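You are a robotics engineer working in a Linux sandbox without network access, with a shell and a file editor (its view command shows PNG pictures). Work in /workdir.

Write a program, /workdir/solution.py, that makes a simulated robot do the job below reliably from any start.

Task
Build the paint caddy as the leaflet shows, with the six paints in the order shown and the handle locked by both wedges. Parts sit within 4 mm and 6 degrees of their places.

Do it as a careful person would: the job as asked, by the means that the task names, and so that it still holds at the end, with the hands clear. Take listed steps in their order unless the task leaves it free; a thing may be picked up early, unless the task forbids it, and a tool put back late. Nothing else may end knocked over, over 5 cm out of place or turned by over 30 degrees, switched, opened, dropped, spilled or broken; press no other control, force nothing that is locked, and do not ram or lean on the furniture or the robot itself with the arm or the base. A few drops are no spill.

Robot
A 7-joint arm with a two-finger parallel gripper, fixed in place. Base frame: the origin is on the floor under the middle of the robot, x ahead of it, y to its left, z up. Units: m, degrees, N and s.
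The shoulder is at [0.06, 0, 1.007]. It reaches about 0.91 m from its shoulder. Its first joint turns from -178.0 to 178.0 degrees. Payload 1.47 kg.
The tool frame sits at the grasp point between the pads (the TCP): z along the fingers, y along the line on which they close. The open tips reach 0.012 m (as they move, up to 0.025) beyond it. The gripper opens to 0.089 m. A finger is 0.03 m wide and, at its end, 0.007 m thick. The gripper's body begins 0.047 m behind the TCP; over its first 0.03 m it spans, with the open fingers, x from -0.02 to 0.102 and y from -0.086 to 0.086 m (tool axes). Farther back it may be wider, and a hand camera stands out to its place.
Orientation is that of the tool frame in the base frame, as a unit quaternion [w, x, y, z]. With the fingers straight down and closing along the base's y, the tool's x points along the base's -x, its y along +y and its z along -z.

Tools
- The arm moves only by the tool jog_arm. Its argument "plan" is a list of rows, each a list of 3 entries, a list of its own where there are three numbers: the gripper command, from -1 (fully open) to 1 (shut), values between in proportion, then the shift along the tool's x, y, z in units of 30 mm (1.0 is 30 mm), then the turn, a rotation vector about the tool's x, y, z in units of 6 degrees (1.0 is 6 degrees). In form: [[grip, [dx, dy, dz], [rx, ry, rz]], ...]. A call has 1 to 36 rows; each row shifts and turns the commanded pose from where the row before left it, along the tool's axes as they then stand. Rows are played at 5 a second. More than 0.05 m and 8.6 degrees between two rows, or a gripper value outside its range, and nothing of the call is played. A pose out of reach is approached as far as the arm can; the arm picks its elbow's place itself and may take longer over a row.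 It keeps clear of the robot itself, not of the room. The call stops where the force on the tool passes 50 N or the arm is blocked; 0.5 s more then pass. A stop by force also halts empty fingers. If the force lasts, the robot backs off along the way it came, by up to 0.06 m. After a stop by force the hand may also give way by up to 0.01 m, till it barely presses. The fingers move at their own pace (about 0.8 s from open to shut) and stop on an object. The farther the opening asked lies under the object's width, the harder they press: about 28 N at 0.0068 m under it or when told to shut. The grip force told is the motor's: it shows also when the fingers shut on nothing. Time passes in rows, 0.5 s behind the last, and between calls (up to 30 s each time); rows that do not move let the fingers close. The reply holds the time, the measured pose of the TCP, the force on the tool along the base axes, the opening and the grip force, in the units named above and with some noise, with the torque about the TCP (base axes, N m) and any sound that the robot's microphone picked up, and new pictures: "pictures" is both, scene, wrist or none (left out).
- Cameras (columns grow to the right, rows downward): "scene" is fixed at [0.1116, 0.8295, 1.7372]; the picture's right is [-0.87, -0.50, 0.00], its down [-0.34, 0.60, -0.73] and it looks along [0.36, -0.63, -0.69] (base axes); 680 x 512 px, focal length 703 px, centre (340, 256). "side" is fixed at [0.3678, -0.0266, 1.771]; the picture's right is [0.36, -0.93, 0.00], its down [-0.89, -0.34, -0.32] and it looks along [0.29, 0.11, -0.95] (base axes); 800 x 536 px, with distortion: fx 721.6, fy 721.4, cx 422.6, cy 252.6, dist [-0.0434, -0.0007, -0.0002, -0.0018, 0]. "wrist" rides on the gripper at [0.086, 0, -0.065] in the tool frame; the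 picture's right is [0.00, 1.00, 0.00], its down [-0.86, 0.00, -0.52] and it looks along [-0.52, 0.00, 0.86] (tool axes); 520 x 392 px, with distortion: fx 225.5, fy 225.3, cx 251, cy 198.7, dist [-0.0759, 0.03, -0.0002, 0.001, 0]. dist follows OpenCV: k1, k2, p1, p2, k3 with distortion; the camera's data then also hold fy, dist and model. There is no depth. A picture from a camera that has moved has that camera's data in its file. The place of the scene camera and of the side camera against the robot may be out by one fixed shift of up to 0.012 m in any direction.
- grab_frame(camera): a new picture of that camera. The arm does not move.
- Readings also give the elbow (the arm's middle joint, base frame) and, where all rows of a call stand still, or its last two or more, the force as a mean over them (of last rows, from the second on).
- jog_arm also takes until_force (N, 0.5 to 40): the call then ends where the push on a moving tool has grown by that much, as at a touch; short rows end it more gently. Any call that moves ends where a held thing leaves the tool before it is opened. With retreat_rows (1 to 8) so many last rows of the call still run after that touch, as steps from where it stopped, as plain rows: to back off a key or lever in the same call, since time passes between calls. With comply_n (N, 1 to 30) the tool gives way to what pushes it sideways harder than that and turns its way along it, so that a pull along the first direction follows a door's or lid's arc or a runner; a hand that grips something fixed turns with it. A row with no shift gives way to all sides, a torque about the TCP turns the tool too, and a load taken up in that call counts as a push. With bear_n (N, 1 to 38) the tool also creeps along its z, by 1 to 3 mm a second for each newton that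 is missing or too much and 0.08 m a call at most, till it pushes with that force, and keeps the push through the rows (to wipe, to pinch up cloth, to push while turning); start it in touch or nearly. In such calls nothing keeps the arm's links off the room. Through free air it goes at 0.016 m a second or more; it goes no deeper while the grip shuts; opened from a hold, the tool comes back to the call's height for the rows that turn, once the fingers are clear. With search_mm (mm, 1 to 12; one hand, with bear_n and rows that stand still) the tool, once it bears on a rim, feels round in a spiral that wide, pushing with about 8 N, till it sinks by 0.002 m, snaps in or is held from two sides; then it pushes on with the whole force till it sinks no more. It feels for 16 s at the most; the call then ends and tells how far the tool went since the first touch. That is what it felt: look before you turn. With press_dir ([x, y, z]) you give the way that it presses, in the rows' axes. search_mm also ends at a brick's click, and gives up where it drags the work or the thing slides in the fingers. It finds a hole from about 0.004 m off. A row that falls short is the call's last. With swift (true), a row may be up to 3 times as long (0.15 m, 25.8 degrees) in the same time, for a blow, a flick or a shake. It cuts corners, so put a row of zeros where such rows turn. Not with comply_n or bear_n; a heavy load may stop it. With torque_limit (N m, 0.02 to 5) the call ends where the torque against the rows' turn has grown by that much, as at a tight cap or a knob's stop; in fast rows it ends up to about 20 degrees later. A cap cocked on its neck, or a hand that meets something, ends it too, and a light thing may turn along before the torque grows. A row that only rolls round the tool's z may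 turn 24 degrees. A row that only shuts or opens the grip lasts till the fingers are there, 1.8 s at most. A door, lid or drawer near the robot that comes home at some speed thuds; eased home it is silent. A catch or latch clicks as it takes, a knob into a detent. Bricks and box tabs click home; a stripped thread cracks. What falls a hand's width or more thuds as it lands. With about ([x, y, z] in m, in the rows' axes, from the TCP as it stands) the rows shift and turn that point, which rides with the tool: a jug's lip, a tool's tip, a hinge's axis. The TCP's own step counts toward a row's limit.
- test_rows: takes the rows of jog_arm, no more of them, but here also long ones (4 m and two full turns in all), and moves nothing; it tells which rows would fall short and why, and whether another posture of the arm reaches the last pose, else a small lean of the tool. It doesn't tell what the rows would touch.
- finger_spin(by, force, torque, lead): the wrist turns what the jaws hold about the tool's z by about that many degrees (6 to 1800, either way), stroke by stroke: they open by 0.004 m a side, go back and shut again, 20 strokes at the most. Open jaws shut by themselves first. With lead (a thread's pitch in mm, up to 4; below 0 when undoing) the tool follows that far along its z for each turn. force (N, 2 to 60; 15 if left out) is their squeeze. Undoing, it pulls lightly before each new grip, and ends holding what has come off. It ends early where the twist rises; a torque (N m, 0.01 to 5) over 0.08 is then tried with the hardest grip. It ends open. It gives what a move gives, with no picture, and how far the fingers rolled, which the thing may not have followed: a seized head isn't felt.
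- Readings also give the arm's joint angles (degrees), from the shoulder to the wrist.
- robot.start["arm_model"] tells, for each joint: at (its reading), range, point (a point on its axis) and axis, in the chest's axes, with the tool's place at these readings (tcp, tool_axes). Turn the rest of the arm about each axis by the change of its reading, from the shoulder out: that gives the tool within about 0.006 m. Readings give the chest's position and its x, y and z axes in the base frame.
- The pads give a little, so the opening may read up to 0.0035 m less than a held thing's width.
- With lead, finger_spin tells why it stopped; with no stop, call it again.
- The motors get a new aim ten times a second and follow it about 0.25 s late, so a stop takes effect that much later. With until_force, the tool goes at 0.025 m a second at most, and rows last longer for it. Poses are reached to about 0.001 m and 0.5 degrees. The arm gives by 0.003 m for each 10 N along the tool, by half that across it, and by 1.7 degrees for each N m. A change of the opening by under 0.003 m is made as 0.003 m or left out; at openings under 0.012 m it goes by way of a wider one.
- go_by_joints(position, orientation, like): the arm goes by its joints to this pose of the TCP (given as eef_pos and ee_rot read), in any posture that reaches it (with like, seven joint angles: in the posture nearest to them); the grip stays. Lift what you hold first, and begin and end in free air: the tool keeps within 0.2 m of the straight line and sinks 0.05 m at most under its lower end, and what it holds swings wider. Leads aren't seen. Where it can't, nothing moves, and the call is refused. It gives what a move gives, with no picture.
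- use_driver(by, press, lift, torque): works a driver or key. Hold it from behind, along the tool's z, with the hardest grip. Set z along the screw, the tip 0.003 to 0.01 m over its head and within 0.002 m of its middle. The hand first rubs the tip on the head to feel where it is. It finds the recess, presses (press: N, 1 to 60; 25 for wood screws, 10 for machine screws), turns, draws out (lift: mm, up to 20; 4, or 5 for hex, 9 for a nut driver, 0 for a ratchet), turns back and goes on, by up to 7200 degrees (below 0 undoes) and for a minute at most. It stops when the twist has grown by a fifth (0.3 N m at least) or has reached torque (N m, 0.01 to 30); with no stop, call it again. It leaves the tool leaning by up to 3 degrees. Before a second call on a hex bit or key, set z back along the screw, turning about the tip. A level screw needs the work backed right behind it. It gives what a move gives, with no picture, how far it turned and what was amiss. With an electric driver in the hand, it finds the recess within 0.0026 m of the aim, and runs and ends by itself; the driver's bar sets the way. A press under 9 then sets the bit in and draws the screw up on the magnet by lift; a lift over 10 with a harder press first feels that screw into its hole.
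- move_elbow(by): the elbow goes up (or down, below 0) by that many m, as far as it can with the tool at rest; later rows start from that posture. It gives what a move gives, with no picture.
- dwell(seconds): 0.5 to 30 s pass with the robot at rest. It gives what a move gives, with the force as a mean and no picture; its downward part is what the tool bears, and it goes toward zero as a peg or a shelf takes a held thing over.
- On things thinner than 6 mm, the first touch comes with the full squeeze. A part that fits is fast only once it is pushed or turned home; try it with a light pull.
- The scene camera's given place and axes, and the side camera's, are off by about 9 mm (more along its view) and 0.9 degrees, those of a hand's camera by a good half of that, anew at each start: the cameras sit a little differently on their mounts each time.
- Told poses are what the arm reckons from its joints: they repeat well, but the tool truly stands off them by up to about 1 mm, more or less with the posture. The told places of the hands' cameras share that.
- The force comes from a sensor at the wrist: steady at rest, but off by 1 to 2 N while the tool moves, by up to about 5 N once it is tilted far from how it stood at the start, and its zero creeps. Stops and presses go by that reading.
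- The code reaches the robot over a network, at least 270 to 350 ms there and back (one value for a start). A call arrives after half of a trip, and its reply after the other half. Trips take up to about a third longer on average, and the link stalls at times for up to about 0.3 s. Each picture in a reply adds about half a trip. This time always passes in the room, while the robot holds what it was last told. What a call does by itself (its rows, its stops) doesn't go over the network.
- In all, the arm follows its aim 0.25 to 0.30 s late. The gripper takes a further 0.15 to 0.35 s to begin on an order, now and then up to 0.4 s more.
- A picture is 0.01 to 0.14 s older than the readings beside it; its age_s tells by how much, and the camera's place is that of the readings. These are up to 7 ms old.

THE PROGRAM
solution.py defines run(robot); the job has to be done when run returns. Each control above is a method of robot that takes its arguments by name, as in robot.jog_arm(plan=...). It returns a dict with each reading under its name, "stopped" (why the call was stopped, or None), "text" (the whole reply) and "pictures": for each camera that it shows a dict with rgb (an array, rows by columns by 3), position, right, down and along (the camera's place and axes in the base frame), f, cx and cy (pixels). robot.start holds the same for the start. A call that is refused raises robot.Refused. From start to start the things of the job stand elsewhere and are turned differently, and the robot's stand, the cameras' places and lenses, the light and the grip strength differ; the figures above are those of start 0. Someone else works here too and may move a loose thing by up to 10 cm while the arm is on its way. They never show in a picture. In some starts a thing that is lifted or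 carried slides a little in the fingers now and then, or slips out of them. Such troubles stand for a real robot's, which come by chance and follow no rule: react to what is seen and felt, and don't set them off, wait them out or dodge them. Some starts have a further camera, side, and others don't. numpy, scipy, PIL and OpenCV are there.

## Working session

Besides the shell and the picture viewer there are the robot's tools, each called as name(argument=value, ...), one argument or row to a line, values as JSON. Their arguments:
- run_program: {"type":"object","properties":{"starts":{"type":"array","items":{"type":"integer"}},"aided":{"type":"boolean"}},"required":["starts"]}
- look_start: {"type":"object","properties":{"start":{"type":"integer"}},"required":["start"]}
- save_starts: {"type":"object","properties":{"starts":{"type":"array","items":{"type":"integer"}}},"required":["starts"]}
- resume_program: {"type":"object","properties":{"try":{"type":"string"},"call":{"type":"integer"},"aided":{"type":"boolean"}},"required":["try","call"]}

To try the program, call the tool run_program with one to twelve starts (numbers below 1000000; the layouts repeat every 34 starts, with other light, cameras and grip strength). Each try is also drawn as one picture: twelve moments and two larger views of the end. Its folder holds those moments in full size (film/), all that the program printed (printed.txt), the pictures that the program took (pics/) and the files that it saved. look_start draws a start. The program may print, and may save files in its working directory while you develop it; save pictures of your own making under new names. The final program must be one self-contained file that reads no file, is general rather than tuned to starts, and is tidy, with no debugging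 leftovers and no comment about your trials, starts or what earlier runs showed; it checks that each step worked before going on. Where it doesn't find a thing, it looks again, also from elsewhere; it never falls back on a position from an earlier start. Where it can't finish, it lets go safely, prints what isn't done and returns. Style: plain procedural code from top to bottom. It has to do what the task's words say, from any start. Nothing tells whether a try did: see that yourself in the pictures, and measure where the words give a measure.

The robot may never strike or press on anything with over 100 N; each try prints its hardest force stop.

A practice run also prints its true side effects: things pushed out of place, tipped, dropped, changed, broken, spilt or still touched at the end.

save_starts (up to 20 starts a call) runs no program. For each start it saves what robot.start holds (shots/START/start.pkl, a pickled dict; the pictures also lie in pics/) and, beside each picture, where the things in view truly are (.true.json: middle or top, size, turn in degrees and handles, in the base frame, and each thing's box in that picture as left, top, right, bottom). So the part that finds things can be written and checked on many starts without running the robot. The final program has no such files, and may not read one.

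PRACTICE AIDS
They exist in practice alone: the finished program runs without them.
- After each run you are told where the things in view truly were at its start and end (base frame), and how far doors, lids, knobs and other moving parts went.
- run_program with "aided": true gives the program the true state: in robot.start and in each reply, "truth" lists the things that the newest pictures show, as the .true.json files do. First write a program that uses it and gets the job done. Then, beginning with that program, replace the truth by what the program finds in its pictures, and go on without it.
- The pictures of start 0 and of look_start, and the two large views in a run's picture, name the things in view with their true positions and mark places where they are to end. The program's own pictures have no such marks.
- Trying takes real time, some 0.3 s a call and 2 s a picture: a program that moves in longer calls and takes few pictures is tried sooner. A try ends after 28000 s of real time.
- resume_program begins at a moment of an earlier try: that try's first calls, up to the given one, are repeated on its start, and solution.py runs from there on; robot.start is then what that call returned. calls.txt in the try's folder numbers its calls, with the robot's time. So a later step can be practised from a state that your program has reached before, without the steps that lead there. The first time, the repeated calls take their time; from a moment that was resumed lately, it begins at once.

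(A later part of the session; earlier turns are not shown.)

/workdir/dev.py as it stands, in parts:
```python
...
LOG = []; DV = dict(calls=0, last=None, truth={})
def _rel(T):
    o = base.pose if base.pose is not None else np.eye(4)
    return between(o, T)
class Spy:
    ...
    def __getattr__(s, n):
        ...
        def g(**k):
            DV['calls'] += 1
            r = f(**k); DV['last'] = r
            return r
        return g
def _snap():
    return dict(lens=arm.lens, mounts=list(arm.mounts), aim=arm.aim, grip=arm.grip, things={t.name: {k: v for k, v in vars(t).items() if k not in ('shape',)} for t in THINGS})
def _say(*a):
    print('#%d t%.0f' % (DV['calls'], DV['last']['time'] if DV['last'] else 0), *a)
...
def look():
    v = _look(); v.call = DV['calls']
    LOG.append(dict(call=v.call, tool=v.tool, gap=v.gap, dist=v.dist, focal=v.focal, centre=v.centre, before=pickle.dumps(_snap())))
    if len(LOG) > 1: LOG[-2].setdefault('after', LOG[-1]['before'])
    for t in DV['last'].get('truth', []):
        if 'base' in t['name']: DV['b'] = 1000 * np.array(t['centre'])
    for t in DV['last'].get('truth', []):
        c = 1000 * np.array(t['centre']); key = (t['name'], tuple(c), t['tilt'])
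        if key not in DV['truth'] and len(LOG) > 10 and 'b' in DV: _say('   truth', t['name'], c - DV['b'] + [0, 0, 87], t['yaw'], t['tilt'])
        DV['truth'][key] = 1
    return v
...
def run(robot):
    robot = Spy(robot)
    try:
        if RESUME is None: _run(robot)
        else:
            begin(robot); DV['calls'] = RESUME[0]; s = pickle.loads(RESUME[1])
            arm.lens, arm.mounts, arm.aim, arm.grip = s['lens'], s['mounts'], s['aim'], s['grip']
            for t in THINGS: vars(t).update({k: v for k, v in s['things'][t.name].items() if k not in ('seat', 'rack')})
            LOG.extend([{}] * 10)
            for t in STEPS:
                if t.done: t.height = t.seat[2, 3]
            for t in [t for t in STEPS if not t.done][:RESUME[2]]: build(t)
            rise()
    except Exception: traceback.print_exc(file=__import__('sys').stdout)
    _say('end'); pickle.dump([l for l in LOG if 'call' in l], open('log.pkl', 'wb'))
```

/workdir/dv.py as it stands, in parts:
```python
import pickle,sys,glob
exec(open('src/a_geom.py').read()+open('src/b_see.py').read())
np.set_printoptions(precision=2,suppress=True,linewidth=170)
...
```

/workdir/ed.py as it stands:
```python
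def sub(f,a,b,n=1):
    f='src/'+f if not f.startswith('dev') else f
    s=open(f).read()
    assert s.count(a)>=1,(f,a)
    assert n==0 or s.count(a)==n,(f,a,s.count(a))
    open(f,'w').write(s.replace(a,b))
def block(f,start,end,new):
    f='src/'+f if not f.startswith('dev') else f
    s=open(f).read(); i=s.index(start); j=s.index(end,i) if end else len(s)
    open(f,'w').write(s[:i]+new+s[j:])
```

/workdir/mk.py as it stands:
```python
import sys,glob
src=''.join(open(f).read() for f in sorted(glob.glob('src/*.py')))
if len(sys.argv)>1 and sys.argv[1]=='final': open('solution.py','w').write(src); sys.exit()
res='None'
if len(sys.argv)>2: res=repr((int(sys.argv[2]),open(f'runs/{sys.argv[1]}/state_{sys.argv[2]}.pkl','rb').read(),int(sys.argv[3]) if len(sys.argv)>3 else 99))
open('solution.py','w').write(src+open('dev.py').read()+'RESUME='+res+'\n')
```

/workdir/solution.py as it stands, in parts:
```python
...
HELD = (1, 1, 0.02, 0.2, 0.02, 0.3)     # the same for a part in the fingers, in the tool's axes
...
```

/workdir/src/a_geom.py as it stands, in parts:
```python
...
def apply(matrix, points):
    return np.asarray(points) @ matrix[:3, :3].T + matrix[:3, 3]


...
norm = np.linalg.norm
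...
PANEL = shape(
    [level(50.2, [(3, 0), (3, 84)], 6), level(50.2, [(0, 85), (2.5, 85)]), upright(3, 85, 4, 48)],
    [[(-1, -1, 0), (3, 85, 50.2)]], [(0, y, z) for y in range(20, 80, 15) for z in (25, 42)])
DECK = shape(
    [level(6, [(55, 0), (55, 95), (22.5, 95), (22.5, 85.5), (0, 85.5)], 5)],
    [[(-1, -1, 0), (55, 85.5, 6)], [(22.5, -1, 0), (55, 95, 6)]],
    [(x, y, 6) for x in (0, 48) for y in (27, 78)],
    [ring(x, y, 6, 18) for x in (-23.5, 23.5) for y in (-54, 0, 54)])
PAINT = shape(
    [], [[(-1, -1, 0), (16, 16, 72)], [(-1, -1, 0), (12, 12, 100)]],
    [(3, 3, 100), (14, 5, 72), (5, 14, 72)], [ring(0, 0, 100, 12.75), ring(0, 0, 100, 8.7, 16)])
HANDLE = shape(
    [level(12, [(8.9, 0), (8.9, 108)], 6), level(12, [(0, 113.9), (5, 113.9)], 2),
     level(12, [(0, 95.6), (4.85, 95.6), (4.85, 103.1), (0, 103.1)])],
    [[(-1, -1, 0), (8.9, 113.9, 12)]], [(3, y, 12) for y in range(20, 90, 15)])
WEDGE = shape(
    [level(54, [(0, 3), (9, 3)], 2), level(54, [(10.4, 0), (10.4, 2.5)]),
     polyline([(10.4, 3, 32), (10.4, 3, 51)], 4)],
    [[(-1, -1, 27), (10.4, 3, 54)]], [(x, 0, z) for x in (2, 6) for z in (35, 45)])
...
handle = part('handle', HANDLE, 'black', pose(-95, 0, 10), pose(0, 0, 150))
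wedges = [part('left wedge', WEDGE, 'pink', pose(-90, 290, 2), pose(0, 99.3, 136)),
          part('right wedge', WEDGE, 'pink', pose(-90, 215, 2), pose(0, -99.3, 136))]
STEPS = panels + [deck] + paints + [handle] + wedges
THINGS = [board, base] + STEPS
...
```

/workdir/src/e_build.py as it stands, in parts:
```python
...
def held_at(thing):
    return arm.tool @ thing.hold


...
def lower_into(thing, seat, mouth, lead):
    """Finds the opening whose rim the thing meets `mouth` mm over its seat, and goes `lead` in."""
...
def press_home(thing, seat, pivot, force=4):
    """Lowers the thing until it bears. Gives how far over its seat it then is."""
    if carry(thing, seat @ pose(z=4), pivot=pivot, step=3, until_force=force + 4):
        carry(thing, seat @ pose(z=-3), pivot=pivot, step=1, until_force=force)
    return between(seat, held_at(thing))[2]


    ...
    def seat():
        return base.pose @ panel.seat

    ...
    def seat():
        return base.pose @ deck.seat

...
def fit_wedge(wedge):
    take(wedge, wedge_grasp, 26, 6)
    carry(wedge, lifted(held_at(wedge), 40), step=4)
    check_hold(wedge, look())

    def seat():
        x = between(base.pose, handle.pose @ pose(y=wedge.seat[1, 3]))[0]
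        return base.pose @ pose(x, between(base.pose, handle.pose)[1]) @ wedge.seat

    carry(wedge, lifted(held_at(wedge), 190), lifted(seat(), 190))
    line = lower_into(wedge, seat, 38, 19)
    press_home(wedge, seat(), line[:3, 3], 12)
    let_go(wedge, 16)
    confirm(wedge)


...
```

View /workdir/pics/a.png

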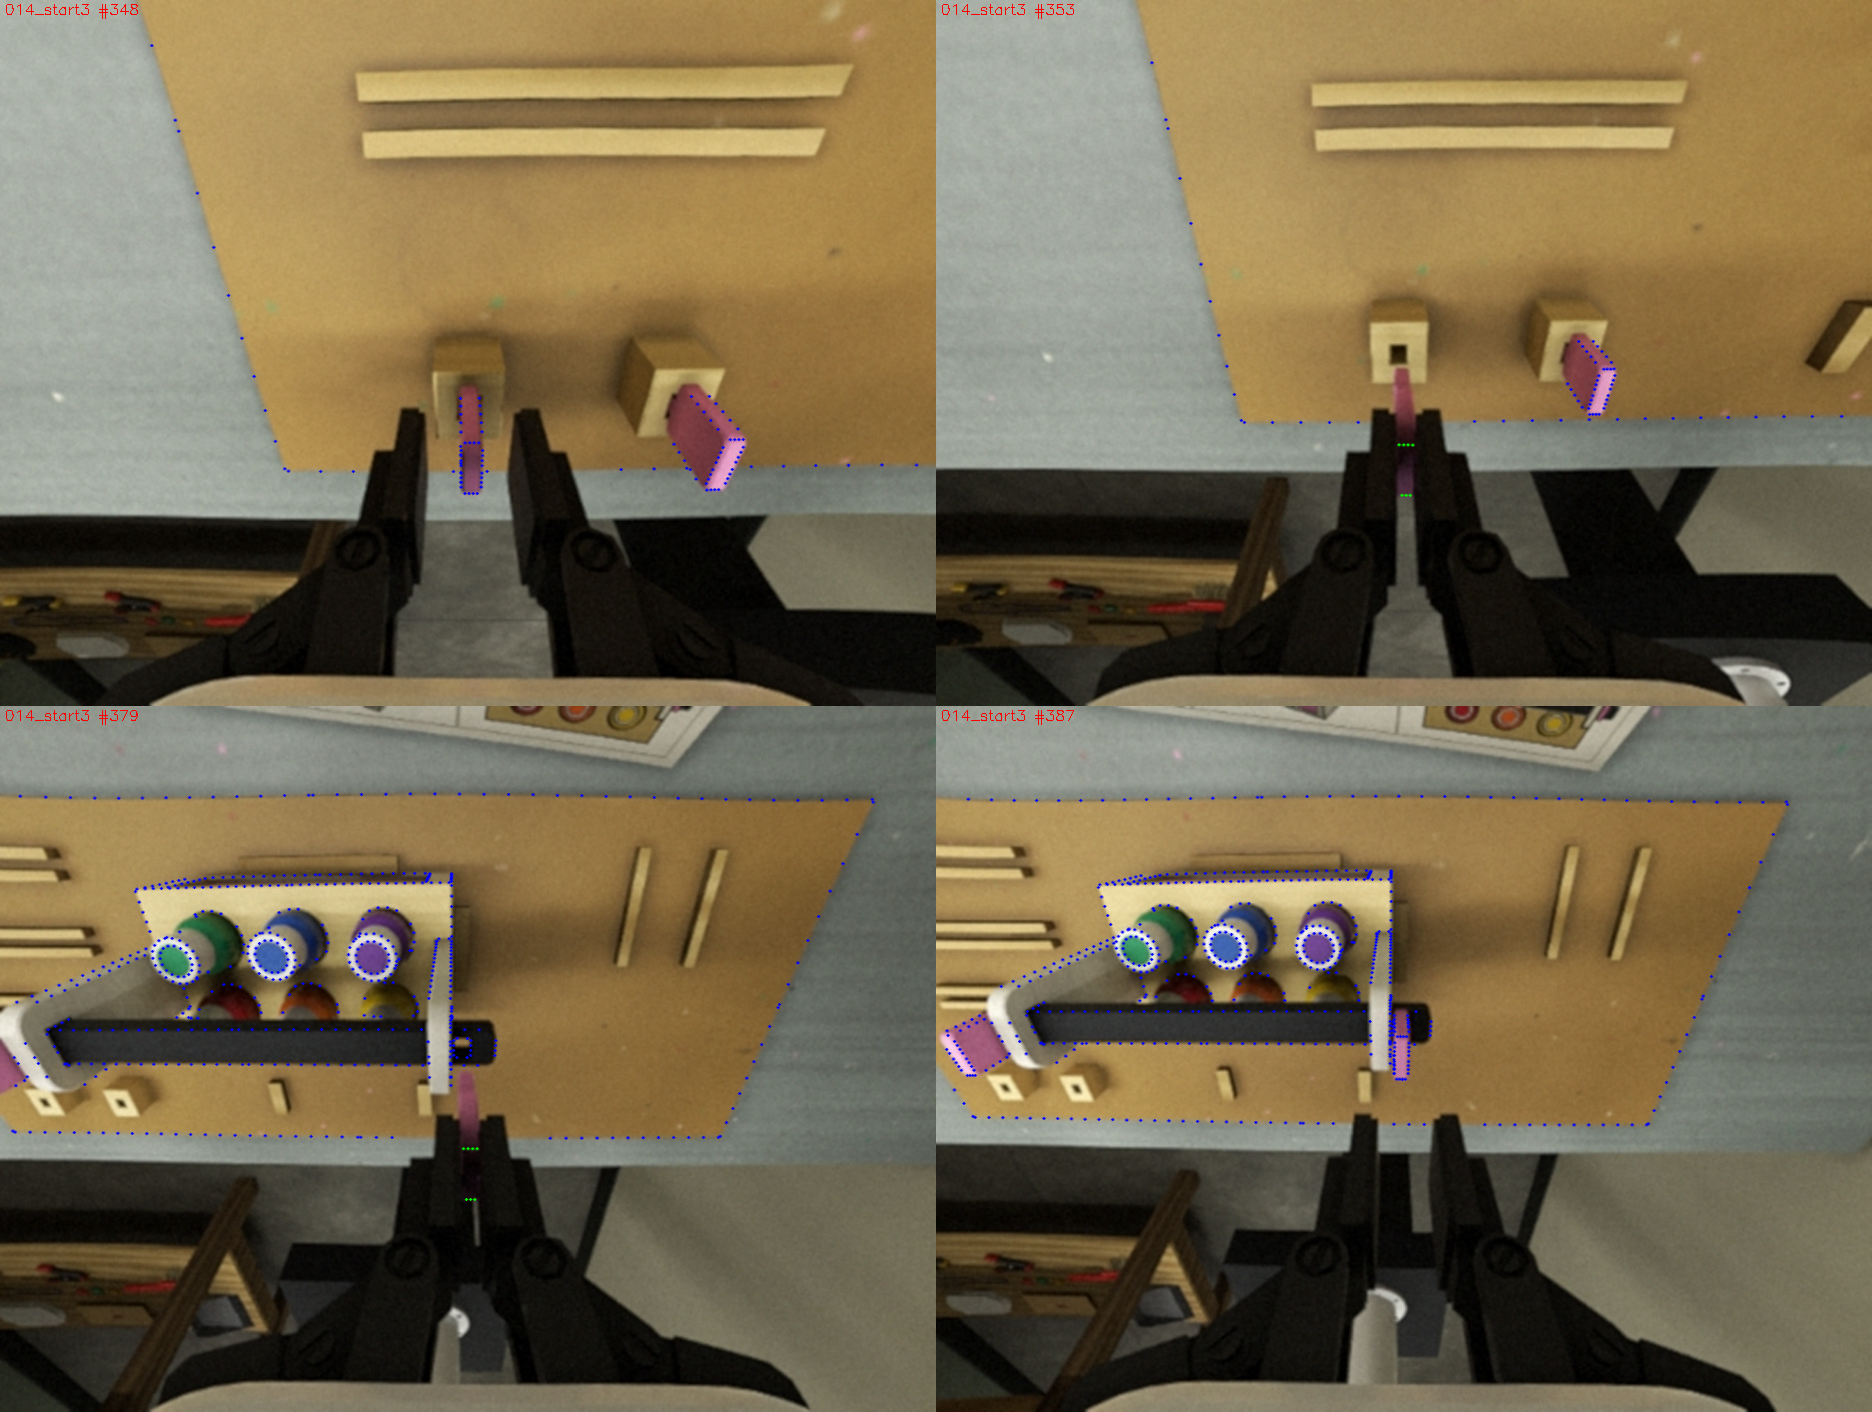

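```bash
cd /workdir && cat > /tmp/e2.py <<'EOF'
from ed import *
sub('a_geom.py','99.3, 136)','99.3, 138)',2)
sub('e_build.py','lower_into(wedge, seat, 38, 19)','lower_into(wedge, seat, 36, 19)')
sub('e_build.py','press_home(wedge, seat(), line[:3, 3], 12)','press_home(wedge, seat(), line[:3, 3], 8)')
block('dev.py','''    for t in DV['last'].get('truth', []):
        if 'base\'''','    return v','''    truth = DV['last'].get('truth', [])
    for t in truth:
        if 'base' in t['name']: DV['b'] = 1000 * np.array(t['centre'])
    held = [t for t in THINGS if t.hold is not None]
    for t in truth:
        c = 1000 * np.array(t['centre']); old = DV['truth'].setdefault(t['name'], [])
        new = not any(norm(c - o) < 2.5 and abs(t['tilt'] - k) < 2 for o, k in old)
        if held and norm(c - _mid(held[0])) < 20:
            _say('   HELD truth-est', v.tool[:3, :3].T @ (c - _mid(held[0])), 'yaw', t['yaw'], 'tilt', t['tilt'], 'est', _rel(held_at(held[0]))[3:])
        elif new and len(LOG) > 10 and 'b' in DV: _say('   truth', t['name'], c - DV['b'] + [0, 0, 87], t['yaw'], t['tilt'])
        if new: old.append((c, t['tilt']))
''')
sub('dev.py','def _snap():','''def _mid(t):
    return apply(held_at(t), [0, 0, {id(PANEL): 25.3, id(DECK): 3, id(PAINT): 50, id(HANDLE): 6, id(WEDGE): 27}[id(t.shape)]])
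def _snap():''')
sub('dev.py',"r = f(**k); DV['last'] = r\n","r = f(**k); DV['last'] = r\n            if r.get('sound'): _say('  SOUND', r['sound'])\n            if r.get('stopped') and 'as was asked' not in r['stopped']: _say('  STOPPED', r['stopped'])\n")
sub('dev.py',"    _say('end'); pickle","    _say('end', [t.name for t in STEPS if not t.done]); print('.' * 3000); print('left:', [t.name for t in STEPS if not t.done]); pickle")
EOF
PYTHONPATH=. python /tmp/e2.py && python mk.py && python -c "import ast;ast.parse(open('solution.py').read())"
```

```text
(no output)
```

run_program(
  starts=[2,27,0,17,4,31],
  aided=true,
)

```text
start 2: the program ran to its end; ended at 807 s after 391 calls; force stops 0; side effects: none; picture: runs/015_start2/film.png
truly, at the start (base frame, m): caddy side middle [0.697, 0.215, 0.774], turned -90.0 degrees; caddy side middle [0.752, 0.215, 0.774], turned -90.0 degrees; caddy divider middle [0.807, 0.215, 0.774], turned -90.0 degrees; bottle deck middle [0.775, -0.295, 0.762], turned -90.0 degrees; sealed red paint middle [0.662, -0.365, 0.799], turned -82.0 degrees; sealed orange paint middle [0.592, -0.225, 0.799], turned -104.0 degrees; sealed yellow paint middle [0.662, -0.295, 0.799], turned -70.0 degrees; sealed green paint middle [0.592, -0.365, 0.799], turned -95.0 degrees; sealed blue paint middle [0.662, -0.225, 0.799], turned -78.0 degrees; sealed purple paint middle [0.592, -0.295, 0.799], turned -108.0 degrees; caddy handle middle [0.602, -0.04, 0.765], turned -90.0 degrees; handle wedge middle [0.607, 0.175, 0.778], turned -90.0 degrees; handle wedge middle [0.607, 0.25, 0.778], turned -90.0 degrees
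truly, at the end (base frame, m): caddy side middle [0.695, -0.04, 0.783], turned -90.0 degrees; caddy side middle [0.789, -0.04, 0.783], turned -90.0 degrees; caddy divider middle [0.742, -0.039, 0.783], turned -90.0 degrees; bottle deck middle [0.742, -0.039, 0.812], turned -90.0 degrees; sealed red paint middle [0.719, 0.014, 0.808], turned -82.0 degrees; sealed orange paint middle [0.719, -0.039, 0.808], turned -104.0 degrees; sealed yellow paint middle [0.719, -0.092, 0.808], turned -70.0 degrees; sealed green paint middle [0.766, 0.016, 0.808], turned -95.0 degrees; sealed blue paint middle [0.767, -0.039, 0.808], turned -78.0 degrees; sealed purple paint middle [0.766, -0.092, 0.808], turned -108.0 degrees; caddy handle middle [0.741, -0.039, 0.905], turned -90.0 degrees; handle wedge middle [0.741, -0.138, 0.914], turned -90.0 degrees; handle wedge middle [0.741, 0.061, 0.914], turned -90.0 degrees; caddy base middle [0.742, -0.039, 0.836], turned -90.0 degrees; paint caddy work board middle [0.697, -0.04, 0.757], turned -90.0 degrees; paint caddy leaflet middle [1.022, -0.147, 0.873], turned -100.0 degrees
..................................................................................................................................................................................................................................................................................................................................................................................................................................................................................................................................................................................................................................................................................................................................................................................................................................................................................................................................................................................................................................................................................................................................................................................................................................................................................................................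........................................................................................................................................................................................................................................................................................................................................................................................................................................................................................................................................................................................................................................................................................................................................................................................................................................................................................................................................................................................................................................................................................................................................................................................................................................................................
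left: []

start 27: the program ran to its end; ended at 535 s after 256 calls; force stops 0; side effects: none; picture: runs/015_start27/film.png
truly, at the start (base frame, m): caddy side middle [0.697, 0.265, 0.774], turned -90.0 degrees; caddy side middle [0.752, 0.265, 0.774], turned -90.0 degrees; caddy divider middle [0.807, 0.265, 0.774], turned -90.0 degrees; bottle deck middle [0.775, -0.245, 0.762], turned -90.0 degrees; sealed red paint middle [0.662, -0.315, 0.799], turned -82.0 degrees; sealed orange paint middle [0.592, -0.175, 0.799], turned -104.0 degrees; sealed yellow paint middle [0.662, -0.245, 0.799], turned -70.0 degrees; sealed green paint middle [0.592, -0.315, 0.799], turned -95.0 degrees; sealed blue paint middle [0.662, -0.175, 0.799], turned -78.0 degrees; sealed purple paint middle [0.592, -0.245, 0.799], turned -108.0 degrees; caddy handle middle [0.602, 0.01, 0.765], turned -90.0 degrees; handle wedge middle [0.607, 0.225, 0.778], turned -90.0 degrees; handle wedge middle [0.607, 0.3, 0.778], turned -90.0 degrees
truly, at the end (base frame, m): caddy side middle [0.695, 0.008, 0.783], turned -89.0 degrees; caddy side middle [0.789, 0.009, 0.783], turned -89.0 degrees; caddy divider middle [0.742, 0.01, 0.783], turned -89.0 degrees; bottle deck middle [0.742, 0.009, 0.812], turned -89.0 degrees; sealed red paint middle [0.719, 0.063, 0.808], turned -82.0 degrees; sealed orange paint middle [0.719, 0.009, 0.808], turned -101.0 degrees; sealed yellow paint middle [0.662, -0.245, 0.799], turned -70.0 degrees; sealed green paint middle [0.765, 0.063, 0.808], turned -95.0 degrees; sealed blue paint middle [0.767, 0.009, 0.808], turned -78.0 degrees; sealed purple paint middle [0.767, -0.045, 0.808], turned -108.0 degrees; caddy handle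 middle [0.602, 0.01, 0.765], turned -90.0 degrees; handle wedge middle [0.607, 0.225, 0.778], turned -90.0 degrees; handle wedge middle [0.607, 0.3, 0.778], turned -90.0 degrees; caddy base middle [0.742, 0.009, 0.836], turned -89.0 degrees; paint caddy work board middle [0.697, 0.01, 0.757], turned -90.0 degrees; paint caddy leaflet middle [1.046, 0.015, 0.873], turned -93.0 degrees
............................................................................................................................................................................................................................................................................................................................................................................................................................................................................................................................................................................................................................................................................................................................................................................................................................................................................................................................................................................................................................................................................................................................................................................................................................................................................................................................................................................................................................................................................................................................................................................................................................................................................................................................................................................................................................................................................................................................................................................................................................................................................................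.........................................................................................................................................................................................................................................................................................................................................................................................................................
left: ['orange paint', 'yellow paint', 'handle', 'left wedge', 'right wedge']

start 0: the program ran to its end; ended at 782 s after 381 calls; force stops 0; side effects: none; picture: runs/015_start0/film.png
truly, at the start (base frame, m): caddy side middle [0.647, 0.315, 0.774], turned -90.0 degrees; caddy side middle [0.702, 0.315, 0.774], turned -90.0 degrees; caddy divider middle [0.757, 0.315, 0.774], turned -90.0 degrees; bottle deck middle [0.725, -0.195, 0.762], turned -90.0 degrees; sealed red paint middle [0.612, -0.265, 0.799], turned -82.0 degrees; sealed orange paint middle [0.542, -0.125, 0.799], turned -104.0 degrees; sealed yellow paint middle [0.612, -0.195, 0.799], turned -70.0 degrees; sealed green paint middle [0.542, -0.265, 0.799], turned -95.0 degrees; sealed blue paint middle [0.612, -0.125, 0.799], turned -78.0 degrees; sealed purple paint middle [0.542, -0.195, 0.799], turned -108.0 degrees; caddy handle middle [0.552, 0.06, 0.765], turned -90.0 degrees; handle wedge middle [0.557, 0.275, 0.778], turned -90.0 degrees; handle wedge middle [0.557, 0.35, 0.778], turned -90.0 degrees; caddy base middle [0.692, 0.06, 0.836], turned -90.0 degrees; paint caddy work board middle [0.647, 0.06, 0.757], turned -90.0 degrees
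truly, at the end (base frame, m): caddy side middle [0.646, 0.059, 0.783], turned -90.0 degrees; caddy side middle [0.739, 0.059, 0.783], turned -90.0 degrees; caddy divider middle [0.692, 0.058, 0.783], turned -90.0 degrees; bottle deck middle [0.693, 0.059, 0.812], turned -90.0 degrees; sealed red paint middle [0.669, 0.111, 0.808], turned -82.0 degrees; sealed orange paint middle [0.669, 0.059, 0.808], turned -104.0 degrees; sealed yellow paint middle [0.67, 0.005, 0.808], turned -70.0 degrees; sealed green paint middle [0.716, 0.113, 0.808], turned -95.0 degrees; sealed blue paint middle [0.716, 0.059, 0.808], turned -78.0 degrees; sealed purple paint middle [0.716, 0.005, 0.808], turned -108.0 degrees; caddy handle middle [0.692, 0.058, 0.905], turned -90.0 degrees; handle wedge middle [0.691, -0.041, 0.914], turned -90.0 degrees; handle wedge middle [0.692, 0.157, 0.914], turned -90.0 degrees; caddy base middle [0.692, 0.059, 0.836], turned -90.0 degrees; paint caddy work board middle [0.647, 0.06, 0.757], turned -90.0 degrees; paint caddy leaflet middle [1.004, -0.048, 0.873], turned -89.0 degrees
.............................................................................................................................................................................................................................................................................................................................................................................................................................................................................................................................................................................................................................................................................................................................................................................................................................................................................................................................................................................................................................................................................................................................................................................................................................................................................................................................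.............................................................................................................................................................................................................................................................................................................................................................................................................................................................................................................................................................................................................................................................................................................................................................................................................................................................................................................................................................................................................................................................................................................................................................................................................................................................
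left: []

start 17: the program ran to its end; ended at 804 s after 403 calls; force stops 0; side effects: none; picture: runs/015_start17/film.png
truly, at the start (base frame, m): caddy side middle [0.647, 0.365, 0.774], turned -90.0 degrees; caddy side middle [0.702, 0.365, 0.774], turned -90.0 degrees; caddy divider middle [0.757, 0.365, 0.774], turned -90.0 degrees; bottle deck middle [0.725, -0.145, 0.762], turned -90.0 degrees; sealed red paint middle [0.612, -0.215, 0.799], turned -82.0 degrees; sealed orange paint middle [0.542, -0.075, 0.799], turned -104.0 degrees; sealed yellow paint middle [0.612, -0.145, 0.799], turned -70.0 degrees; sealed green paint middle [0.542, -0.215, 0.799], turned -95.0 degrees; sealed blue paint middle [0.612, -0.075, 0.799], turned -78.0 degrees; sealed purple paint middle [0.542, -0.145, 0.799], turned -108.0 degrees; caddy handle middle [0.552, 0.11, 0.765], turned -90.0 degrees; handle wedge middle [0.557, 0.325, 0.778], turned -90.0 degrees; handle wedge middle [0.557, 0.4, 0.778], turned -90.0 degrees; caddy base middle [0.692, 0.11, 0.836], turned -90.0 degrees; paint caddy work board middle [0.647, 0.11, 0.757], turned -90.0 degrees
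truly, at the end (base frame, m): caddy side middle [0.645, 0.109, 0.783], turned -90.0 degrees; caddy side middle [0.739, 0.109, 0.783], turned -90.0 degrees; caddy divider middle [0.692, 0.109, 0.783], turned -90.0 degrees; bottle deck middle [0.692, 0.109, 0.812], turned -90.0 degrees; sealed red paint middle [0.669, 0.163, 0.808], turned -82.0 degrees; sealed orange paint middle [0.669, 0.11, 0.808], turned -104.0 degrees; sealed yellow paint middle [0.669, 0.056, 0.808], turned -70.0 degrees; sealed green paint middle [0.716, 0.163, 0.808], turned -96.0 degrees; sealed blue paint middle [0.716, 0.109, 0.808], turned -79.0 degrees; sealed purple paint middle [0.715, 0.055, 0.808], turned -108.0 degrees; caddy handle middle [0.692, 0.108, 0.905], turned -90.0 degrees; handle wedge middle [0.691, 0.008, 0.914], turned -90.0 degrees; handle wedge middle [0.692, 0.207, 0.914], turned -90.0 degrees; caddy base middle [0.692, 0.109, 0.836], turned -90.0 degrees; paint caddy work board middle [0.647, 0.11, 0.757], turned -90.0 degrees; paint caddy leaflet middle [0.982, 0.053, 0.873], turned -82.0 degrees
...............................................................................................................................................................................................................................................................................................................................................................................................................................................................................................................................................................................................................................................................................................................................................................................................................................................................................................................................................................................................................................................................................................................................................................................................................................................................................................................................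...........................................................................................................................................................................................................................................................................................................................................................................................................................................................................................................................................................................................................................................................................................................................................................................................................................................................................................................................................................................................................................................................................................................................................................................................................................................................
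left: []

start 4: the program ran to its end; ended at 161 s after 77 calls; force stops 0; side effects: none; picture: runs/015_start4/film.png
truly, at the start (base frame, m): caddy side middle [0.547, 0.265, 0.774], turned -90.0 degrees; caddy side middle [0.602, 0.265, 0.774], turned -90.0 degrees; caddy divider middle [0.657, 0.265, 0.774], turned -90.0 degrees; bottle deck middle [0.625, -0.245, 0.762], turned -90.0 degrees; sealed red paint middle [0.512, -0.315, 0.799], turned -82.0 degrees; sealed orange paint middle [0.442, -0.175, 0.799], turned -104.0 degrees; sealed yellow paint middle [0.512, -0.245, 0.799], turned -70.0 degrees; sealed green paint middle [0.442, -0.315, 0.799], turned -95.0 degrees; sealed blue paint middle [0.512, -0.175, 0.799], turned -78.0 degrees; sealed purple paint middle [0.442, -0.245, 0.799], turned -108.0 degrees; caddy handle middle [0.452, 0.01, 0.765], turned -90.0 degrees; handle wedge middle [0.457, 0.225, 0.778], turned -90.0 degrees; handle wedge middle [0.457, 0.3, 0.778], turned -90.0 degrees; caddy base middle [0.592, 0.01, 0.836], turned -90.0 degrees
truly, at the end (base frame, m): caddy side middle [0.545, 0.01, 0.783], turned -90.0 degrees; caddy side middle [0.64, 0.01, 0.783], turned -90.0 degrees; caddy divider middle [0.657, 0.265, 0.774], turned -90.0 degrees; bottle deck middle [0.625, -0.245, 0.762], turned -90.0 degrees; sealed red paint middle [0.512, -0.315, 0.799], turned -82.0 degrees; sealed orange paint middle [0.442, -0.175, 0.799], turned -104.0 degrees; sealed yellow paint middle [0.512, -0.245, 0.799], turned -70.0 degrees; sealed green paint middle [0.442, -0.315, 0.799], turned -95.0 degrees; sealed blue paint middle [0.512, -0.175, 0.799], turned -78.0 degrees; sealed purple paint middle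 [0.442, -0.245, 0.799], turned -108.0 degrees; caddy handle middle [0.452, 0.01, 0.765], turned -90.0 degrees; handle wedge middle [0.457, 0.225, 0.778], turned -90.0 degrees; handle wedge middle [0.457, 0.3, 0.778], turned -90.0 degrees; caddy base middle [0.593, 0.01, 0.836], turned -90.0 degrees; paint caddy work board middle [0.547, 0.01, 0.757], turned -90.0 degrees; paint caddy leaflet middle [0.872, 0.097, 0.873], turned -103.0 degrees
................................................................................................................................................................................................................................................................................................................................................................................................................................................................................................................................................................................................................................................................................................................................................................................................................................................................................................................................................................................................................................................................................................................................................................................................................................................................................................................................................................................................................................................................................................................................................................................................................................................................................................................................................................................................................................................................................................................................................................................................................................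...........................................................................................................................................................................................................................................................................................................................................................................................
left: ['back side', 'divider', 'deck', 'green paint', 'blue paint', 'purple paint', 'red paint', 'orange paint', 'yellow paint', 'handle', 'left wedge', 'right wedge']

start 31: the program ran to its end; ended at 201 s after 99 calls; force stops 0; side effects: none; picture: runs/015_start31/film.png
truly, at the start (base frame, m): caddy side middle [0.547, 0.415, 0.774], turned -90.0 degrees; caddy side middle [0.602, 0.415, 0.774], turned -90.0 degrees; caddy divider middle [0.657, 0.415, 0.774], turned -90.0 degrees; bottle deck middle [0.625, -0.095, 0.762], turned -90.0 degrees; sealed red paint middle [0.512, -0.165, 0.799], turned -82.0 degrees; sealed orange paint middle [0.442, -0.025, 0.799], turned -104.0 degrees; sealed yellow paint middle [0.512, -0.095, 0.799], turned -70.0 degrees; sealed green paint middle [0.442, -0.165, 0.799], turned -95.0 degrees; sealed blue paint middle [0.512, -0.025, 0.799], turned -78.0 degrees; sealed purple paint middle [0.442, -0.095, 0.799], turned -108.0 degrees; caddy handle middle [0.452, 0.16, 0.765], turned -90.0 degrees; handle wedge middle [0.457, 0.375, 0.778], turned -90.0 degrees; handle wedge middle [0.457, 0.45, 0.778], turned -90.0 degrees; caddy base middle [0.592, 0.16, 0.836], turned -90.0 degrees; paint caddy work board middle [0.547, 0.16, 0.757], turned -90.0 degrees
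truly, at the end (base frame, m): caddy side middle [0.545, 0.16, 0.783], turned -90.0 degrees; caddy side middle [0.639, 0.16, 0.783], turned -90.0 degrees; caddy divider middle [0.657, 0.414, 0.774], turned -90.0 degrees; bottle deck middle [0.625, -0.095, 0.762], turned -90.0 degrees; sealed red paint middle [0.512, -0.165, 0.799], turned -82.0 degrees; sealed orange paint middle [0.442, -0.025, 0.799], turned -104.0 degrees; sealed yellow paint middle [0.512, -0.095, 0.799], turned -70.0 degrees; sealed green paint middle [0.442, -0.165, 0.799], turned -95.0 degrees; sealed blue paint middle [0.512, -0.025, 0.799], turned -78.0 degrees; sealed purple paint middle [0.442, -0.095, 0.799], turned -108.0 degrees; caddy handle middle [0.452, 0.16, 0.765], turned -90.0 degrees; handle wedge middle [0.457, 0.375, 0.778], turned -90.0 degrees; handle wedge middle [0.457, 0.45, 0.778], turned -90.0 degrees; caddy base middle [0.592, 0.16, 0.836], turned -90.0 degrees; paint caddy work board middle [0.547, 0.16, 0.757], turned -90.0 degrees; paint caddy leaflet middle [0.902, 0.227, 0.873], turned -110.0 degrees
...........................................................................................................................................................................................................................................................................................................................................................................................................................................................................................................................................................................................................................................................................................................................................................................................................................................................................................................................................................................................................................................................................................................................................................................................................................................................................................................................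.............................................................................................................................................................................................................................................................................................................................................................................................................................................................................................................................................................................................................................................................................................................................................................................................................................................................................................................................................................................................................................................................................................................
left: ['divider', 'deck', 'green paint', 'blue paint', 'purple paint', 'red paint', 'orange paint', 'yellow paint', 'handle', 'left wedge', 'right wedge']
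```

```bash
cd /workdir && python - <<'EOF'
from ed import *
sub('dev.py',"print('.' * 3000); ","print(' \\n' * 30); ")
EOF
for s in 27 4 31; do echo == $s; grep -v "^\.\.\.\|truth sealed\|truth paint" runs/015_start$s/printed.txt | cut -c1-220 | tail -26; done
```

```text
== 27
#226 t476   move ok   [-22.08  54.06  56.65  -0.    -0.19  -0.02] err [-0.31 -0.35  0.25  0.19  0.   -0.07] F [-0.4, 0.6, -0.7] [-0.08, -0.07, -0.02]  
#227 t480   move ok   [-22.18  54.07  13.75  -0.    -0.19  -0.02] err [-0.32 -0.25 -0.85  0.19  0.   -0.07] F [-0.3, 0.4, -0.6] [-0.06, -0.05, -0.01]  
#228 t482   move ok   [-22.13  53.81   8.95  -0.08  -0.11  -0.02] err [-0.23 -0.44 -3.05  0.11  0.08 -0.07] F [-0.6, 0.3, 3.0] [-0.07, 0.12, -0.01]  
#232 t488   fit deck  [-0.09 -0.21  0.04  0.   -0.    0.01] sup 0.88 [ 0.54 -0.49 59.94  0.    0.   -0.08]
#232 t488   fit base  [-0.01  0.15  0.07 -0.    0.   -0.  ] sup 0.65 
#232 t488   fit red paint  [-0.07  0.38 -1.26 -0.11  0.18  0.  ] sup 0.95 [-22.82  54.51   7.72  -0.19   0.07   0.07]
#232 t488 ===== orange paint
#238 t499   fit orange paint  [-0.43  0.24 -0.02  0.   -0.   -0.  ] sup 0.94 [-151.65 -182.71   -0.09    0.     -0.     -0.  ]
#240 t504   move ok   [-151.86 -182.75  106.84    0.      0.     -0.01] err [-0.21  0.04  0.07  0.   -0.    0.01] F [-0.2, 0.6, 0.1] [-0.09, -0.04, -0.01]  
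#241 t505   fit orange paint  [ 0.03 -0.02  0.09  0.   -0.    0.  ] sup 0.73 [-151.62 -182.73    0.02    0.     -0.      0.  ]
#243 t508   shut 25.5 24.3 [-0.1, 0.5, 0.2]
#245 t511    HELD truth-est [ 0.84 -0.33  5.87] yaw -101.0 tilt 0 est [-0.03  0.04 -0.02]
#245 t511   fit orange paint HELD [-0.99  0.14 -0.    0.   -0.   -0.  ] sup 0.33 
#248 t518    HELD truth-est [ 1.9  -0.39  5.77] yaw -101.0 tilt 0 est [-0.05  0.02 -0.03]
#248 t518   fit orange paint HELD [-0.28 -0.07 -0.   -0.02 -0.    0.  ] sup 0.39 
#248 t518   fit deck  [ 0.53  0.01 -0.03 -0.    0.    0.03] sup 0.92 [ 0.54 -0.14 59.9  -0.    0.    0.03]
#248 t518   fit base  [-0.83  0.17 -0.    0.    0.    0.06] sup 0.61 
#250 t523   move ok   [-22.77  -0.36  57.58  -0.02   0.    -0.21] err [-0.1   0.17 -0.58 -0.02 -0.    0.16] F [-0.5, 0.6, -0.6] [-0.09, -0.09, -0.01]  
#251 t527   move ok   [-22.77   0.24  15.68  -0.02   0.    -0.1 ] err [-0.09 -0.43 -2.68 -0.02 -0.    0.04] F [-1.4, 0.3, 2.0] [-0.04, 0.01, 0.0]  
#252 t529   move STOP [-22.65   0.24  15.68  -0.02  -0.11  -0.1 ] err [-0.19 -0.43 -2.8  -0.02  0.11  0.04] F [-0.5, 0.2, 0.9] [-0.03, -0.08, -0.01]  
#256 t535   fit deck  [ 0.31  0.2   0.02 -0.    0.   -0.09] sup 0.95 [ 1.14  0.03 60.02 -0.   -0.   -0.15]
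#256 t535   fit base  [-0.83 -0.05  0.06  0.    0.    0.11] sup 0.63 
#256 t535   fit orange paint  [-0.29  0.19 -0.57 -0.16 -0.21 -0.  ] sup 0.32 [-23.25   0.43  15.04  -0.18  -0.32  -0.06]
Stopped: the orange paint does not sit in its place
#256 t535 end ['orange paint', 'yellow paint', 'handle', 'left wedge', 'right wedge']
left: ['orange paint', 'yellow paint', 'handle', 'left wedge', 'right wedge']
== 4
#50 t108    truth caddy side [-47.   0.  34.] -90.0 0
#50 t108   fit base  [ 0.   -0.35  0.25  0.    0.   -0.05] sup 0.93 
#50 t108   fit front side  [ 0.16 -0.38  0.38  0.04 -0.51 -0.18] sup 0.88 [-46.87  -0.02  11.18   0.04  -0.37  -0.12]
#50 t108 ===== back side
#56 t118   fit back side  [-0.26  0.05  0.19 -0.    0.   -0.03] sup 1.00 [  9.66 255.38  -0.06  -0.    -0.    -0.01]
#58 t123   move ok   [ 10.15 255.08  56.25   0.13  -0.12  89.8 ] err [-0.3   0.49 -0.32  0.    0.16  0.19] F [0.3, -0.3, 0.1] [0.05, 0.04, 0.01]  
#59 t124   fit back side  [ 0.22 -0.22  0.38 -0.   -0.    0.03] sup 0.89 [  9.89 255.16   0.13  -0.    -0.     0.02]
#61 t127   shut 5.8999999999999995 27.5 [0.0, -0.2, 0.4]
#63 t130    HELD truth-est [-0.78  0.59  5.08] yaw -90.0 tilt 1 est [-0.06 -0.01  0.35]
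#63 t130   fit back side HELD [-1.01 -0.78  0.    0.   -0.    0.04] sup 0.64 
#65 t136    HELD truth-est [-0.38  0.5   4.78] yaw -90.0 tilt 0 est [-0.05  0.03 -0.11]
#65 t136   fit back side HELD [-0.22  0.02  0.   -0.01  0.   -0.01] sup 0.54 
#65 t136   fit base  [ 0.32  0.21  0.26  0.   -0.   -0.05] sup 0.90 
#67 t143   move ok   [46.94  0.47 66.63 -0.08  0.07 -0.03] err [ 0.55  0.01  1.1   0.07 -0.08  0.03] F [0.2, -0.5, -0.3] [0.07, 0.03, 0.01]  
#69 t145    HELD truth-est [-0.56  0.58  4.68] yaw -90.0 tilt 0 est [-0.03  0.03 -0.07]
#69 t145   fit back side HELD [ 0.01  0.18  0.   -0.01  0.   -0.01] sup 0.77 
#69 t145   fit base  [-0.23 -0.14  0.05  0.   -0.    0.12] sup 0.90 
#71 t150   move ok   [46.75  0.13 51.84 -0.08  0.06 -0.14] err [ 0.21 -0.18  0.16  0.06 -0.08  0.14] F [0.2, -0.3, -0.4] [0.05, 0.03, 0.01]  
#72 t154   move ok   [46.95  0.13 14.84 -0.08  0.06 -0.14] err [ 0.21  0.01 -1.84  0.06 -0.08  0.14] F [-1.0, -0.2, 3.5] [0.02, 0.1, 0.01]  
#73 t155   move STOP [47.05  0.13 14.94 -0.08  0.06 -0.14] err [ 0.21  0.11 -2.06  0.06 -0.08  0.14] F [-0.1, -0.1, 0.6] [0.0, 0.04, 0.01]  
#77 t161    truth caddy side [47.  0. 34.] -90.0 0
#77 t161   fit base  [ 0.28  0.   -0.02  0.   -0.   -0.  ] sup 0.90 
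#77 t161   fit back side  [-0.14 -0.73  1.95 -0.62  0.    0.07] sup 0.86 [46.63 -0.6  16.97 -0.7   0.07 -0.06]
Stopped: the back side does not sit in its place
#77 t161 end ['back side', 'divider', 'deck', 'green paint', 'blue paint', 'purple paint', 'red paint', 'orange paint', 'yellow paint', 'handle', 'left wedge', 'right wedge']
left: ['back side', 'divider', 'deck', 'green paint', 'blue paint', 'purple paint', 'red paint', 'orange paint', 'yellow paint', 'handle', 'left wedge', 'right wedge']
== 31
#71 t144   fit back side HELD [-0.49  0.19 -0.    0.01 -0.   -0.09] sup 0.84 
#73 t150    HELD truth-est [-1.03 -0.52  0.01] yaw -90.0 tilt 0 est [-0.14  0.13 -0.06]
#73 t150   fit back side HELD [-0.13 -0.12 -0.    0.01 -0.    0.09] sup 0.92 
#73 t150   fit base  [ 0.   -0.05  0.12 -0.    0.   -0.1 ] sup 0.93 
#75 t157   move ok   [47.14 -0.6  67.27 -0.   -0.3   0.03] err [-0.6  -0.15  0.62 -0.3  -0.   -0.03] F [0.0, 0.1, -0.1] [-0.03, 0.0, 0.01]  
#77 t159    HELD truth-est [-0.86 -0.14 -0.5 ] yaw -90.0 tilt 0 est [-0.03 -0.32 -0.03]
#77 t159   fit back side HELD [-0.06  0.05 -0.    0.01 -0.   -0.06] sup 0.95 
#77 t159   fit base  [-0.3  -0.01  0.11 -0.   -0.    0.13] sup 0.88 
#79 t164   move ok   [46.95  0.16 51.47  0.32  0.36 -0.12] err [-0.15  0.3   0.52  0.36  0.32  0.12] F [-0.2, 0.1, -0.7] [-0.02, -0.04, 0.01]  
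#80 t168   move ok   [46.85 -0.13 12.47  0.32  0.36 -0.12] err [-0.45  0.2   0.52  0.36  0.32  0.12] F [-0.6, -0.1, -0.2] [-0.01, -0.09, -0.01]  
#81 t170   move STOP [47.21  0.    9.38  0.16  0.2  -0.12] err [-0.15  0.4   0.01  0.2   0.16  0.12] F [-0.2, 0.2, 0.6] [-0.1, -0.05, 0.0]  
#85 t176    truth caddy side [47.  0. 34.] -90.0 0
#85 t176   fit base  [ 0.    0.03  0.12 -0.   -0.   -0.1 ] sup 0.90 
#85 t176   fit back side  [ 0.14 -0.27  0.95 -0.4  -0.54  0.1 ] sup 0.86 [47.35 -0.21 10.32 -0.24 -0.34  0.08]
#85 t176 ===== divider
#91 t186   fit divider  [-0.17  0.27 -0.14  0.   -0.    0.05] sup 0.95 [ 66.05 254.68  -0.25   0.     0.    -0.2 ]
#93 t191   move ok   [ 66.33 228.44  55.27  -0.13   0.25  89.84] err [-0.25  0.37  0.47  0.08 -0.24 -0.04] F [-0.2, 0.1, 0.0] [-0.01, -0.04, 0.01]  
#94 t192   fit divider  [ 0.02  1.68 -0.01  0.    0.   -0.01] sup 0.86 [ 66.07 254.96  -0.12   0.     0.    -0.22]
#96 t195   shut 5.8999999999999995 26.9 [-0.1, -0.1, 0.1]
#98 t199    HELD truth-est [-0.6   0.13  0.29] yaw -90.0 tilt 0 est [ 0.49  0.23 -0.14]
#98 t199   fit divider HELD [ 0.19  0.06  0.    0.   -0.   -0.05] sup 0.89 
#99 t201   STOPPED stopped in row 5: the held thing left the tool; the commanded pose is now the measured one
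#99 t201   move STOP [ 64.63 255.63 116.93   2.35  -2.44  -0.03] err [0. 0. 0. 0. 0. 0.] F [0.1, 0.4, -0.3] [-0.05, 0.0, -0.01] stopped in row 5: the held thing left the tool; the commanded pose is now the measured one 
Stopped: the divider met something on its way
#99 t201 end ['divider', 'deck', 'green paint', 'blue paint', 'purple paint', 'red paint', 'orange paint', 'yellow paint', 'handle', 'left wedge', 'right wedge']
left: ['divider', 'deck', 'green paint', 'blue paint', 'purple paint', 'red paint', 'orange paint', 'yellow paint', 'handle', 'left wedge', 'right wedge']
```

```bash
cd /workdir && for s in 2 27 0 17 4 31; do echo == $s; grep "=====\|HELD truth\|SOUND\|STOPPED" runs/015_start$s/printed.txt | python -c "
import sys,re
out=''
for l in sys.stdin:
    if '=====' in l: print(out); out=l.split('=====')[1].strip()+': '
    elif 'HELD' in l: out+=re.sub(r'\s+',' ',l[l.index('['):l.index(']')+1])+'t'+l.split('tilt ')[1].split()[0]+' '
    else: out+=l.strip()[:150]+' | '
print(out)"; done | cut -c1-330
```

```text
== 2

front side: [-0.17 0.13 -0.21]t1 [-0.53 0.8 -1.01]t1 [ 0.02 1.14 -0.51]t0 
back side: [-0.01 0.21 -0.39]t0 [-0.76 0.71 -0.53]t10 [-0.76 1.28 0.17]t4 [-0.76 1.07 0.15]t4 
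divider: [-0.23 0.58 -0.53]t7 [-0.61 0.08 -0.5 ]t3 [ 0.95 1.39 -1.1 ]t0 [0.95 1.4 3.9 ]t0 
deck: [0.08 0.06 1.12]t0 [0.75 0.45 1.62]t0 
green paint: [-0.54 -0.7 0.09]t0 [ 0.81 0.11 -0.68]t1 
blue paint: [0.21 0.15 0.22]t0 [ 0.96 0.57 -0.23]t2 
purple paint: [-0.8 0.64 0.36]t0 [-0.41 0.87 -0.07]t2 
red paint: [ 0.54 -0.61 -0.23]t0 [ 0.73 0.06 -0.13]t0 
orange paint: [ 0.5 -0.07 -0.71]t0 [ 0.64 0.81 -0.01]t0 
yellow paint: [ 0.1 1.12 -0.77]t0 [-0.23 0.62 0.23]t0 
handle: [ 1.19 1.16 -0.55]t0 [ 1.19 0.92 -0.53]t1 [-0.35 0.5 -0.24]t0 [-0.48 0.18 -0.67]t0 [ 0.73 0.27 -0.08]t0 [-0.06 0.56 0.15]t0 
left wedge: [ 0.18 -0.45 -0.83]t0 [ 0.48 0.75 -0.73]t1 
right wedge: [-0.15 -0.45 -0.67]t0 [ 0.33 -0.03 -0.74]t0 
== 27

front side: [-1.83 0.06 -0.9 ]t0 [ 0. -0.33 -0.4 ]t0 [-0.39 -0.73 -0.3 ]t0 
back side: [ 0.79 -0.4 0.2 ]t0 [-0.21 -0.06 -0.92]t9 [-0.48 -0.45 -1.22]t4 
divider: [ 0.68 -0.24 -0.76]t9 [-0.34 0.32 -0.32]t2 [ 0.62 -0.87 -0.96]t0 [0.62 0.14 3.04]t0 
deck: [-1.35 0.31 1.37]t0 [-0.69 -0.12 2.37]t0 
green paint: [ 0.31 -0.23 -0.5 ]t0 [ 0.55 0.19 -0.19]t2 
blue paint: [ 0. -0.61 -0.99]t1 [ 0.49 -0.03 -0.97]t1 
purple paint: [-0.72 -0.71 -0.5 ]t1 [ 0.68 -0.87 -0.58]t2 
red paint: [-0.22 0.35 -0.76]t0 [ 0.18 -0.69 -0.66]t0 
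orange paint: [ 0.84 -0.33 5.87]t0 [ 1.9 -0.39 5.77]t0 
== 0

front side: [-1.26 0.77 0.16]t0 [-0.04 1.03 0.05]t0 [-0.29 0.6 -0.04]t0 
back side: [-1.28 1.05 -0.11]t0 [-0.57 0.63 -0.48]t1 [-0.04 0.44 0.09]t0 
divider: [-0.75 0.35 -1.32]t0 [-2.47 0.66 0.04]t0 [-2.65 -0.1 -0.53]t0 [-1.66 0.91 4.47]t0 
deck: [-0.64 0.94 0.46]t0 [0.5 0.66 0.13]t0 
green paint: [ 1.23 -1.06 0.08]t0 [ 1.47 -0.54 0.68]t0 
blue paint: [0.87 0.85 0.01]t0 [ 1.26 -0.07 0.22]t0 
purple paint: [-1.09 0.76 0.52]t0 [-0.67 0.6 0.22]t0 
red paint: [ 1.67 -1.15 0.05]t0 [ 0.85 -1.62 -0.25]t0 
orange paint: [0.6 1.02 1.99]t0 [0.76 0.07 1.29]t0 
yellow paint: [-0.47 0.02 0.27]t0 [-0.85 0.32 0.48]t0 
handle: [ 0.48 -1.17 -0.25]t0 [ 0.28 -1.47 -0.03]t0 [ 0.71 -1.36 -0.62]t0 [ 0.39 -1.3 0.24]t0 [ 0.61 -0.4 -0.17]t0 [ 1.03 -1.09 0.32]t0 
left wedge: [ 0.62 0.4 -0.06]t0 [ 0.3 0.84 -0.06]t0 
right wedge: [-0.72 0.47 -0.27]t0 [ 0.36 1.03 -0.27]t1 
== 17

front side: [-0.83 0.15 -0.52]t0 [-0.02 -0.85 -1.01]t0 [-0.83 -0.58 -0.51]t0 [-1.31 -0.45 -0.11]t0 [-0.82 -0.68 -0.82]t1 [-1.55 -0.19 -0.41]t0 [-1.08 -0.72 -0.21]t0 
back side: [-0.19 -0.64 0.29]t1 [-0.64 -0.09 -0.17]t3 [-1.3 -0.4 0.32]t0 
divider: [ 0.15 -0.81 -0.32]t3 [ 0.03 -0.32 -0.51]t0 [ 0.88 -1.06 0.19]t0 [-0.14 -0.07 4.19]t0 
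deck: [ 0.5 -0.9 0.03]t0 [-0.86 -0.96 -0.48]t0 
green paint: [-0.01 0.4 -0.44]t0 [ 0.43 0.59 -0.54]t0 
blue paint: [-0.5 -0.73 -0.35]t0 [ 0.19 -0.56 -0.35]t0 
purple paint: [ 0.5 -1.42 -0.36]t0 [-0.12 -0.89 -0.25]t0 
red paint: [-0.82 1.19 0.37]t0 [ 0.73 0.18 -0.23]t0 
orange paint: [-0.68 -0.7 0.36]t0 [-0.96 0.05 0.06]t0 
yellow paint: [ 0.44 -0.63 -0.18]t0 [ 0.45 -0.05 0.02]t0 
handle: [ 0.66 0.93 -0.43]t0 [-0.13 0.64 -0.26]t0 [-0.1 0.77 -0.58]t0 [-0.09 -0.12 -0.56]t0 [-0.07 1.14 -0.57]t0 [ 0.32 -0.02 -0.68]t0 
left wedge: [-0.46 0.22 -0.74]t1 [-0.74 -0.12 0.06]t1 
right wedge: [-0.92 0.72 -0.83]t0 [-0.88 0.27 0.07]t0 
== 4

front side: [-0.53 0.04 -0.86]t0 [0.12 0.24 1.44]t0 [-0.68 0.14 1.04]t0 [-0.94 0.08 0.94]t0 
back side: [-0.78 0.59 5.08]t1 [-0.38 0.5 4.78]t0 [-0.56 0.58 4.68]t0 
== 31

front side: [-0.48 0.84 -0.02]t0 [-0.21 0.19 -0.12]t0 [-0.63 0.26 -0.02]t0 [-0.89 0.53 -0.62]t0 [-0.09 0.63 -0.52]t0 [-0.15 0.49 -0.72]t0 
back side: [-0.96 0.01 -0. ]t0 [-1.03 -0.52 0.01]t0 [-0.86 -0.14 -0.5 ]t0 
divider: [-0.6 0.13 0.29]t0 #99 t201   STOPPED stopped in row 5: the held thing left the tool; the commanded pose is now the measured one | 
```

```bash
cd /workdir && tail -4 runs/015_start31/calls.txt; python dv.py 015_start27 1.5 3 241 245 248 && cp pics/a.png pics/b.png && python dv.py 015_start4 1.5 3 59 63 69 && python -c "
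import cv2,numpy as np
cv2.imwrite('pics/a.png',np.vstack([cv2.imread('pics/b.png'),cv2.imread('pics/a.png')]))"
```

```text
96 195.1 s jog_arm
97 197.6 s jog_arm
98 198.7 s jog_arm
99 200.6 s jog_arm
```

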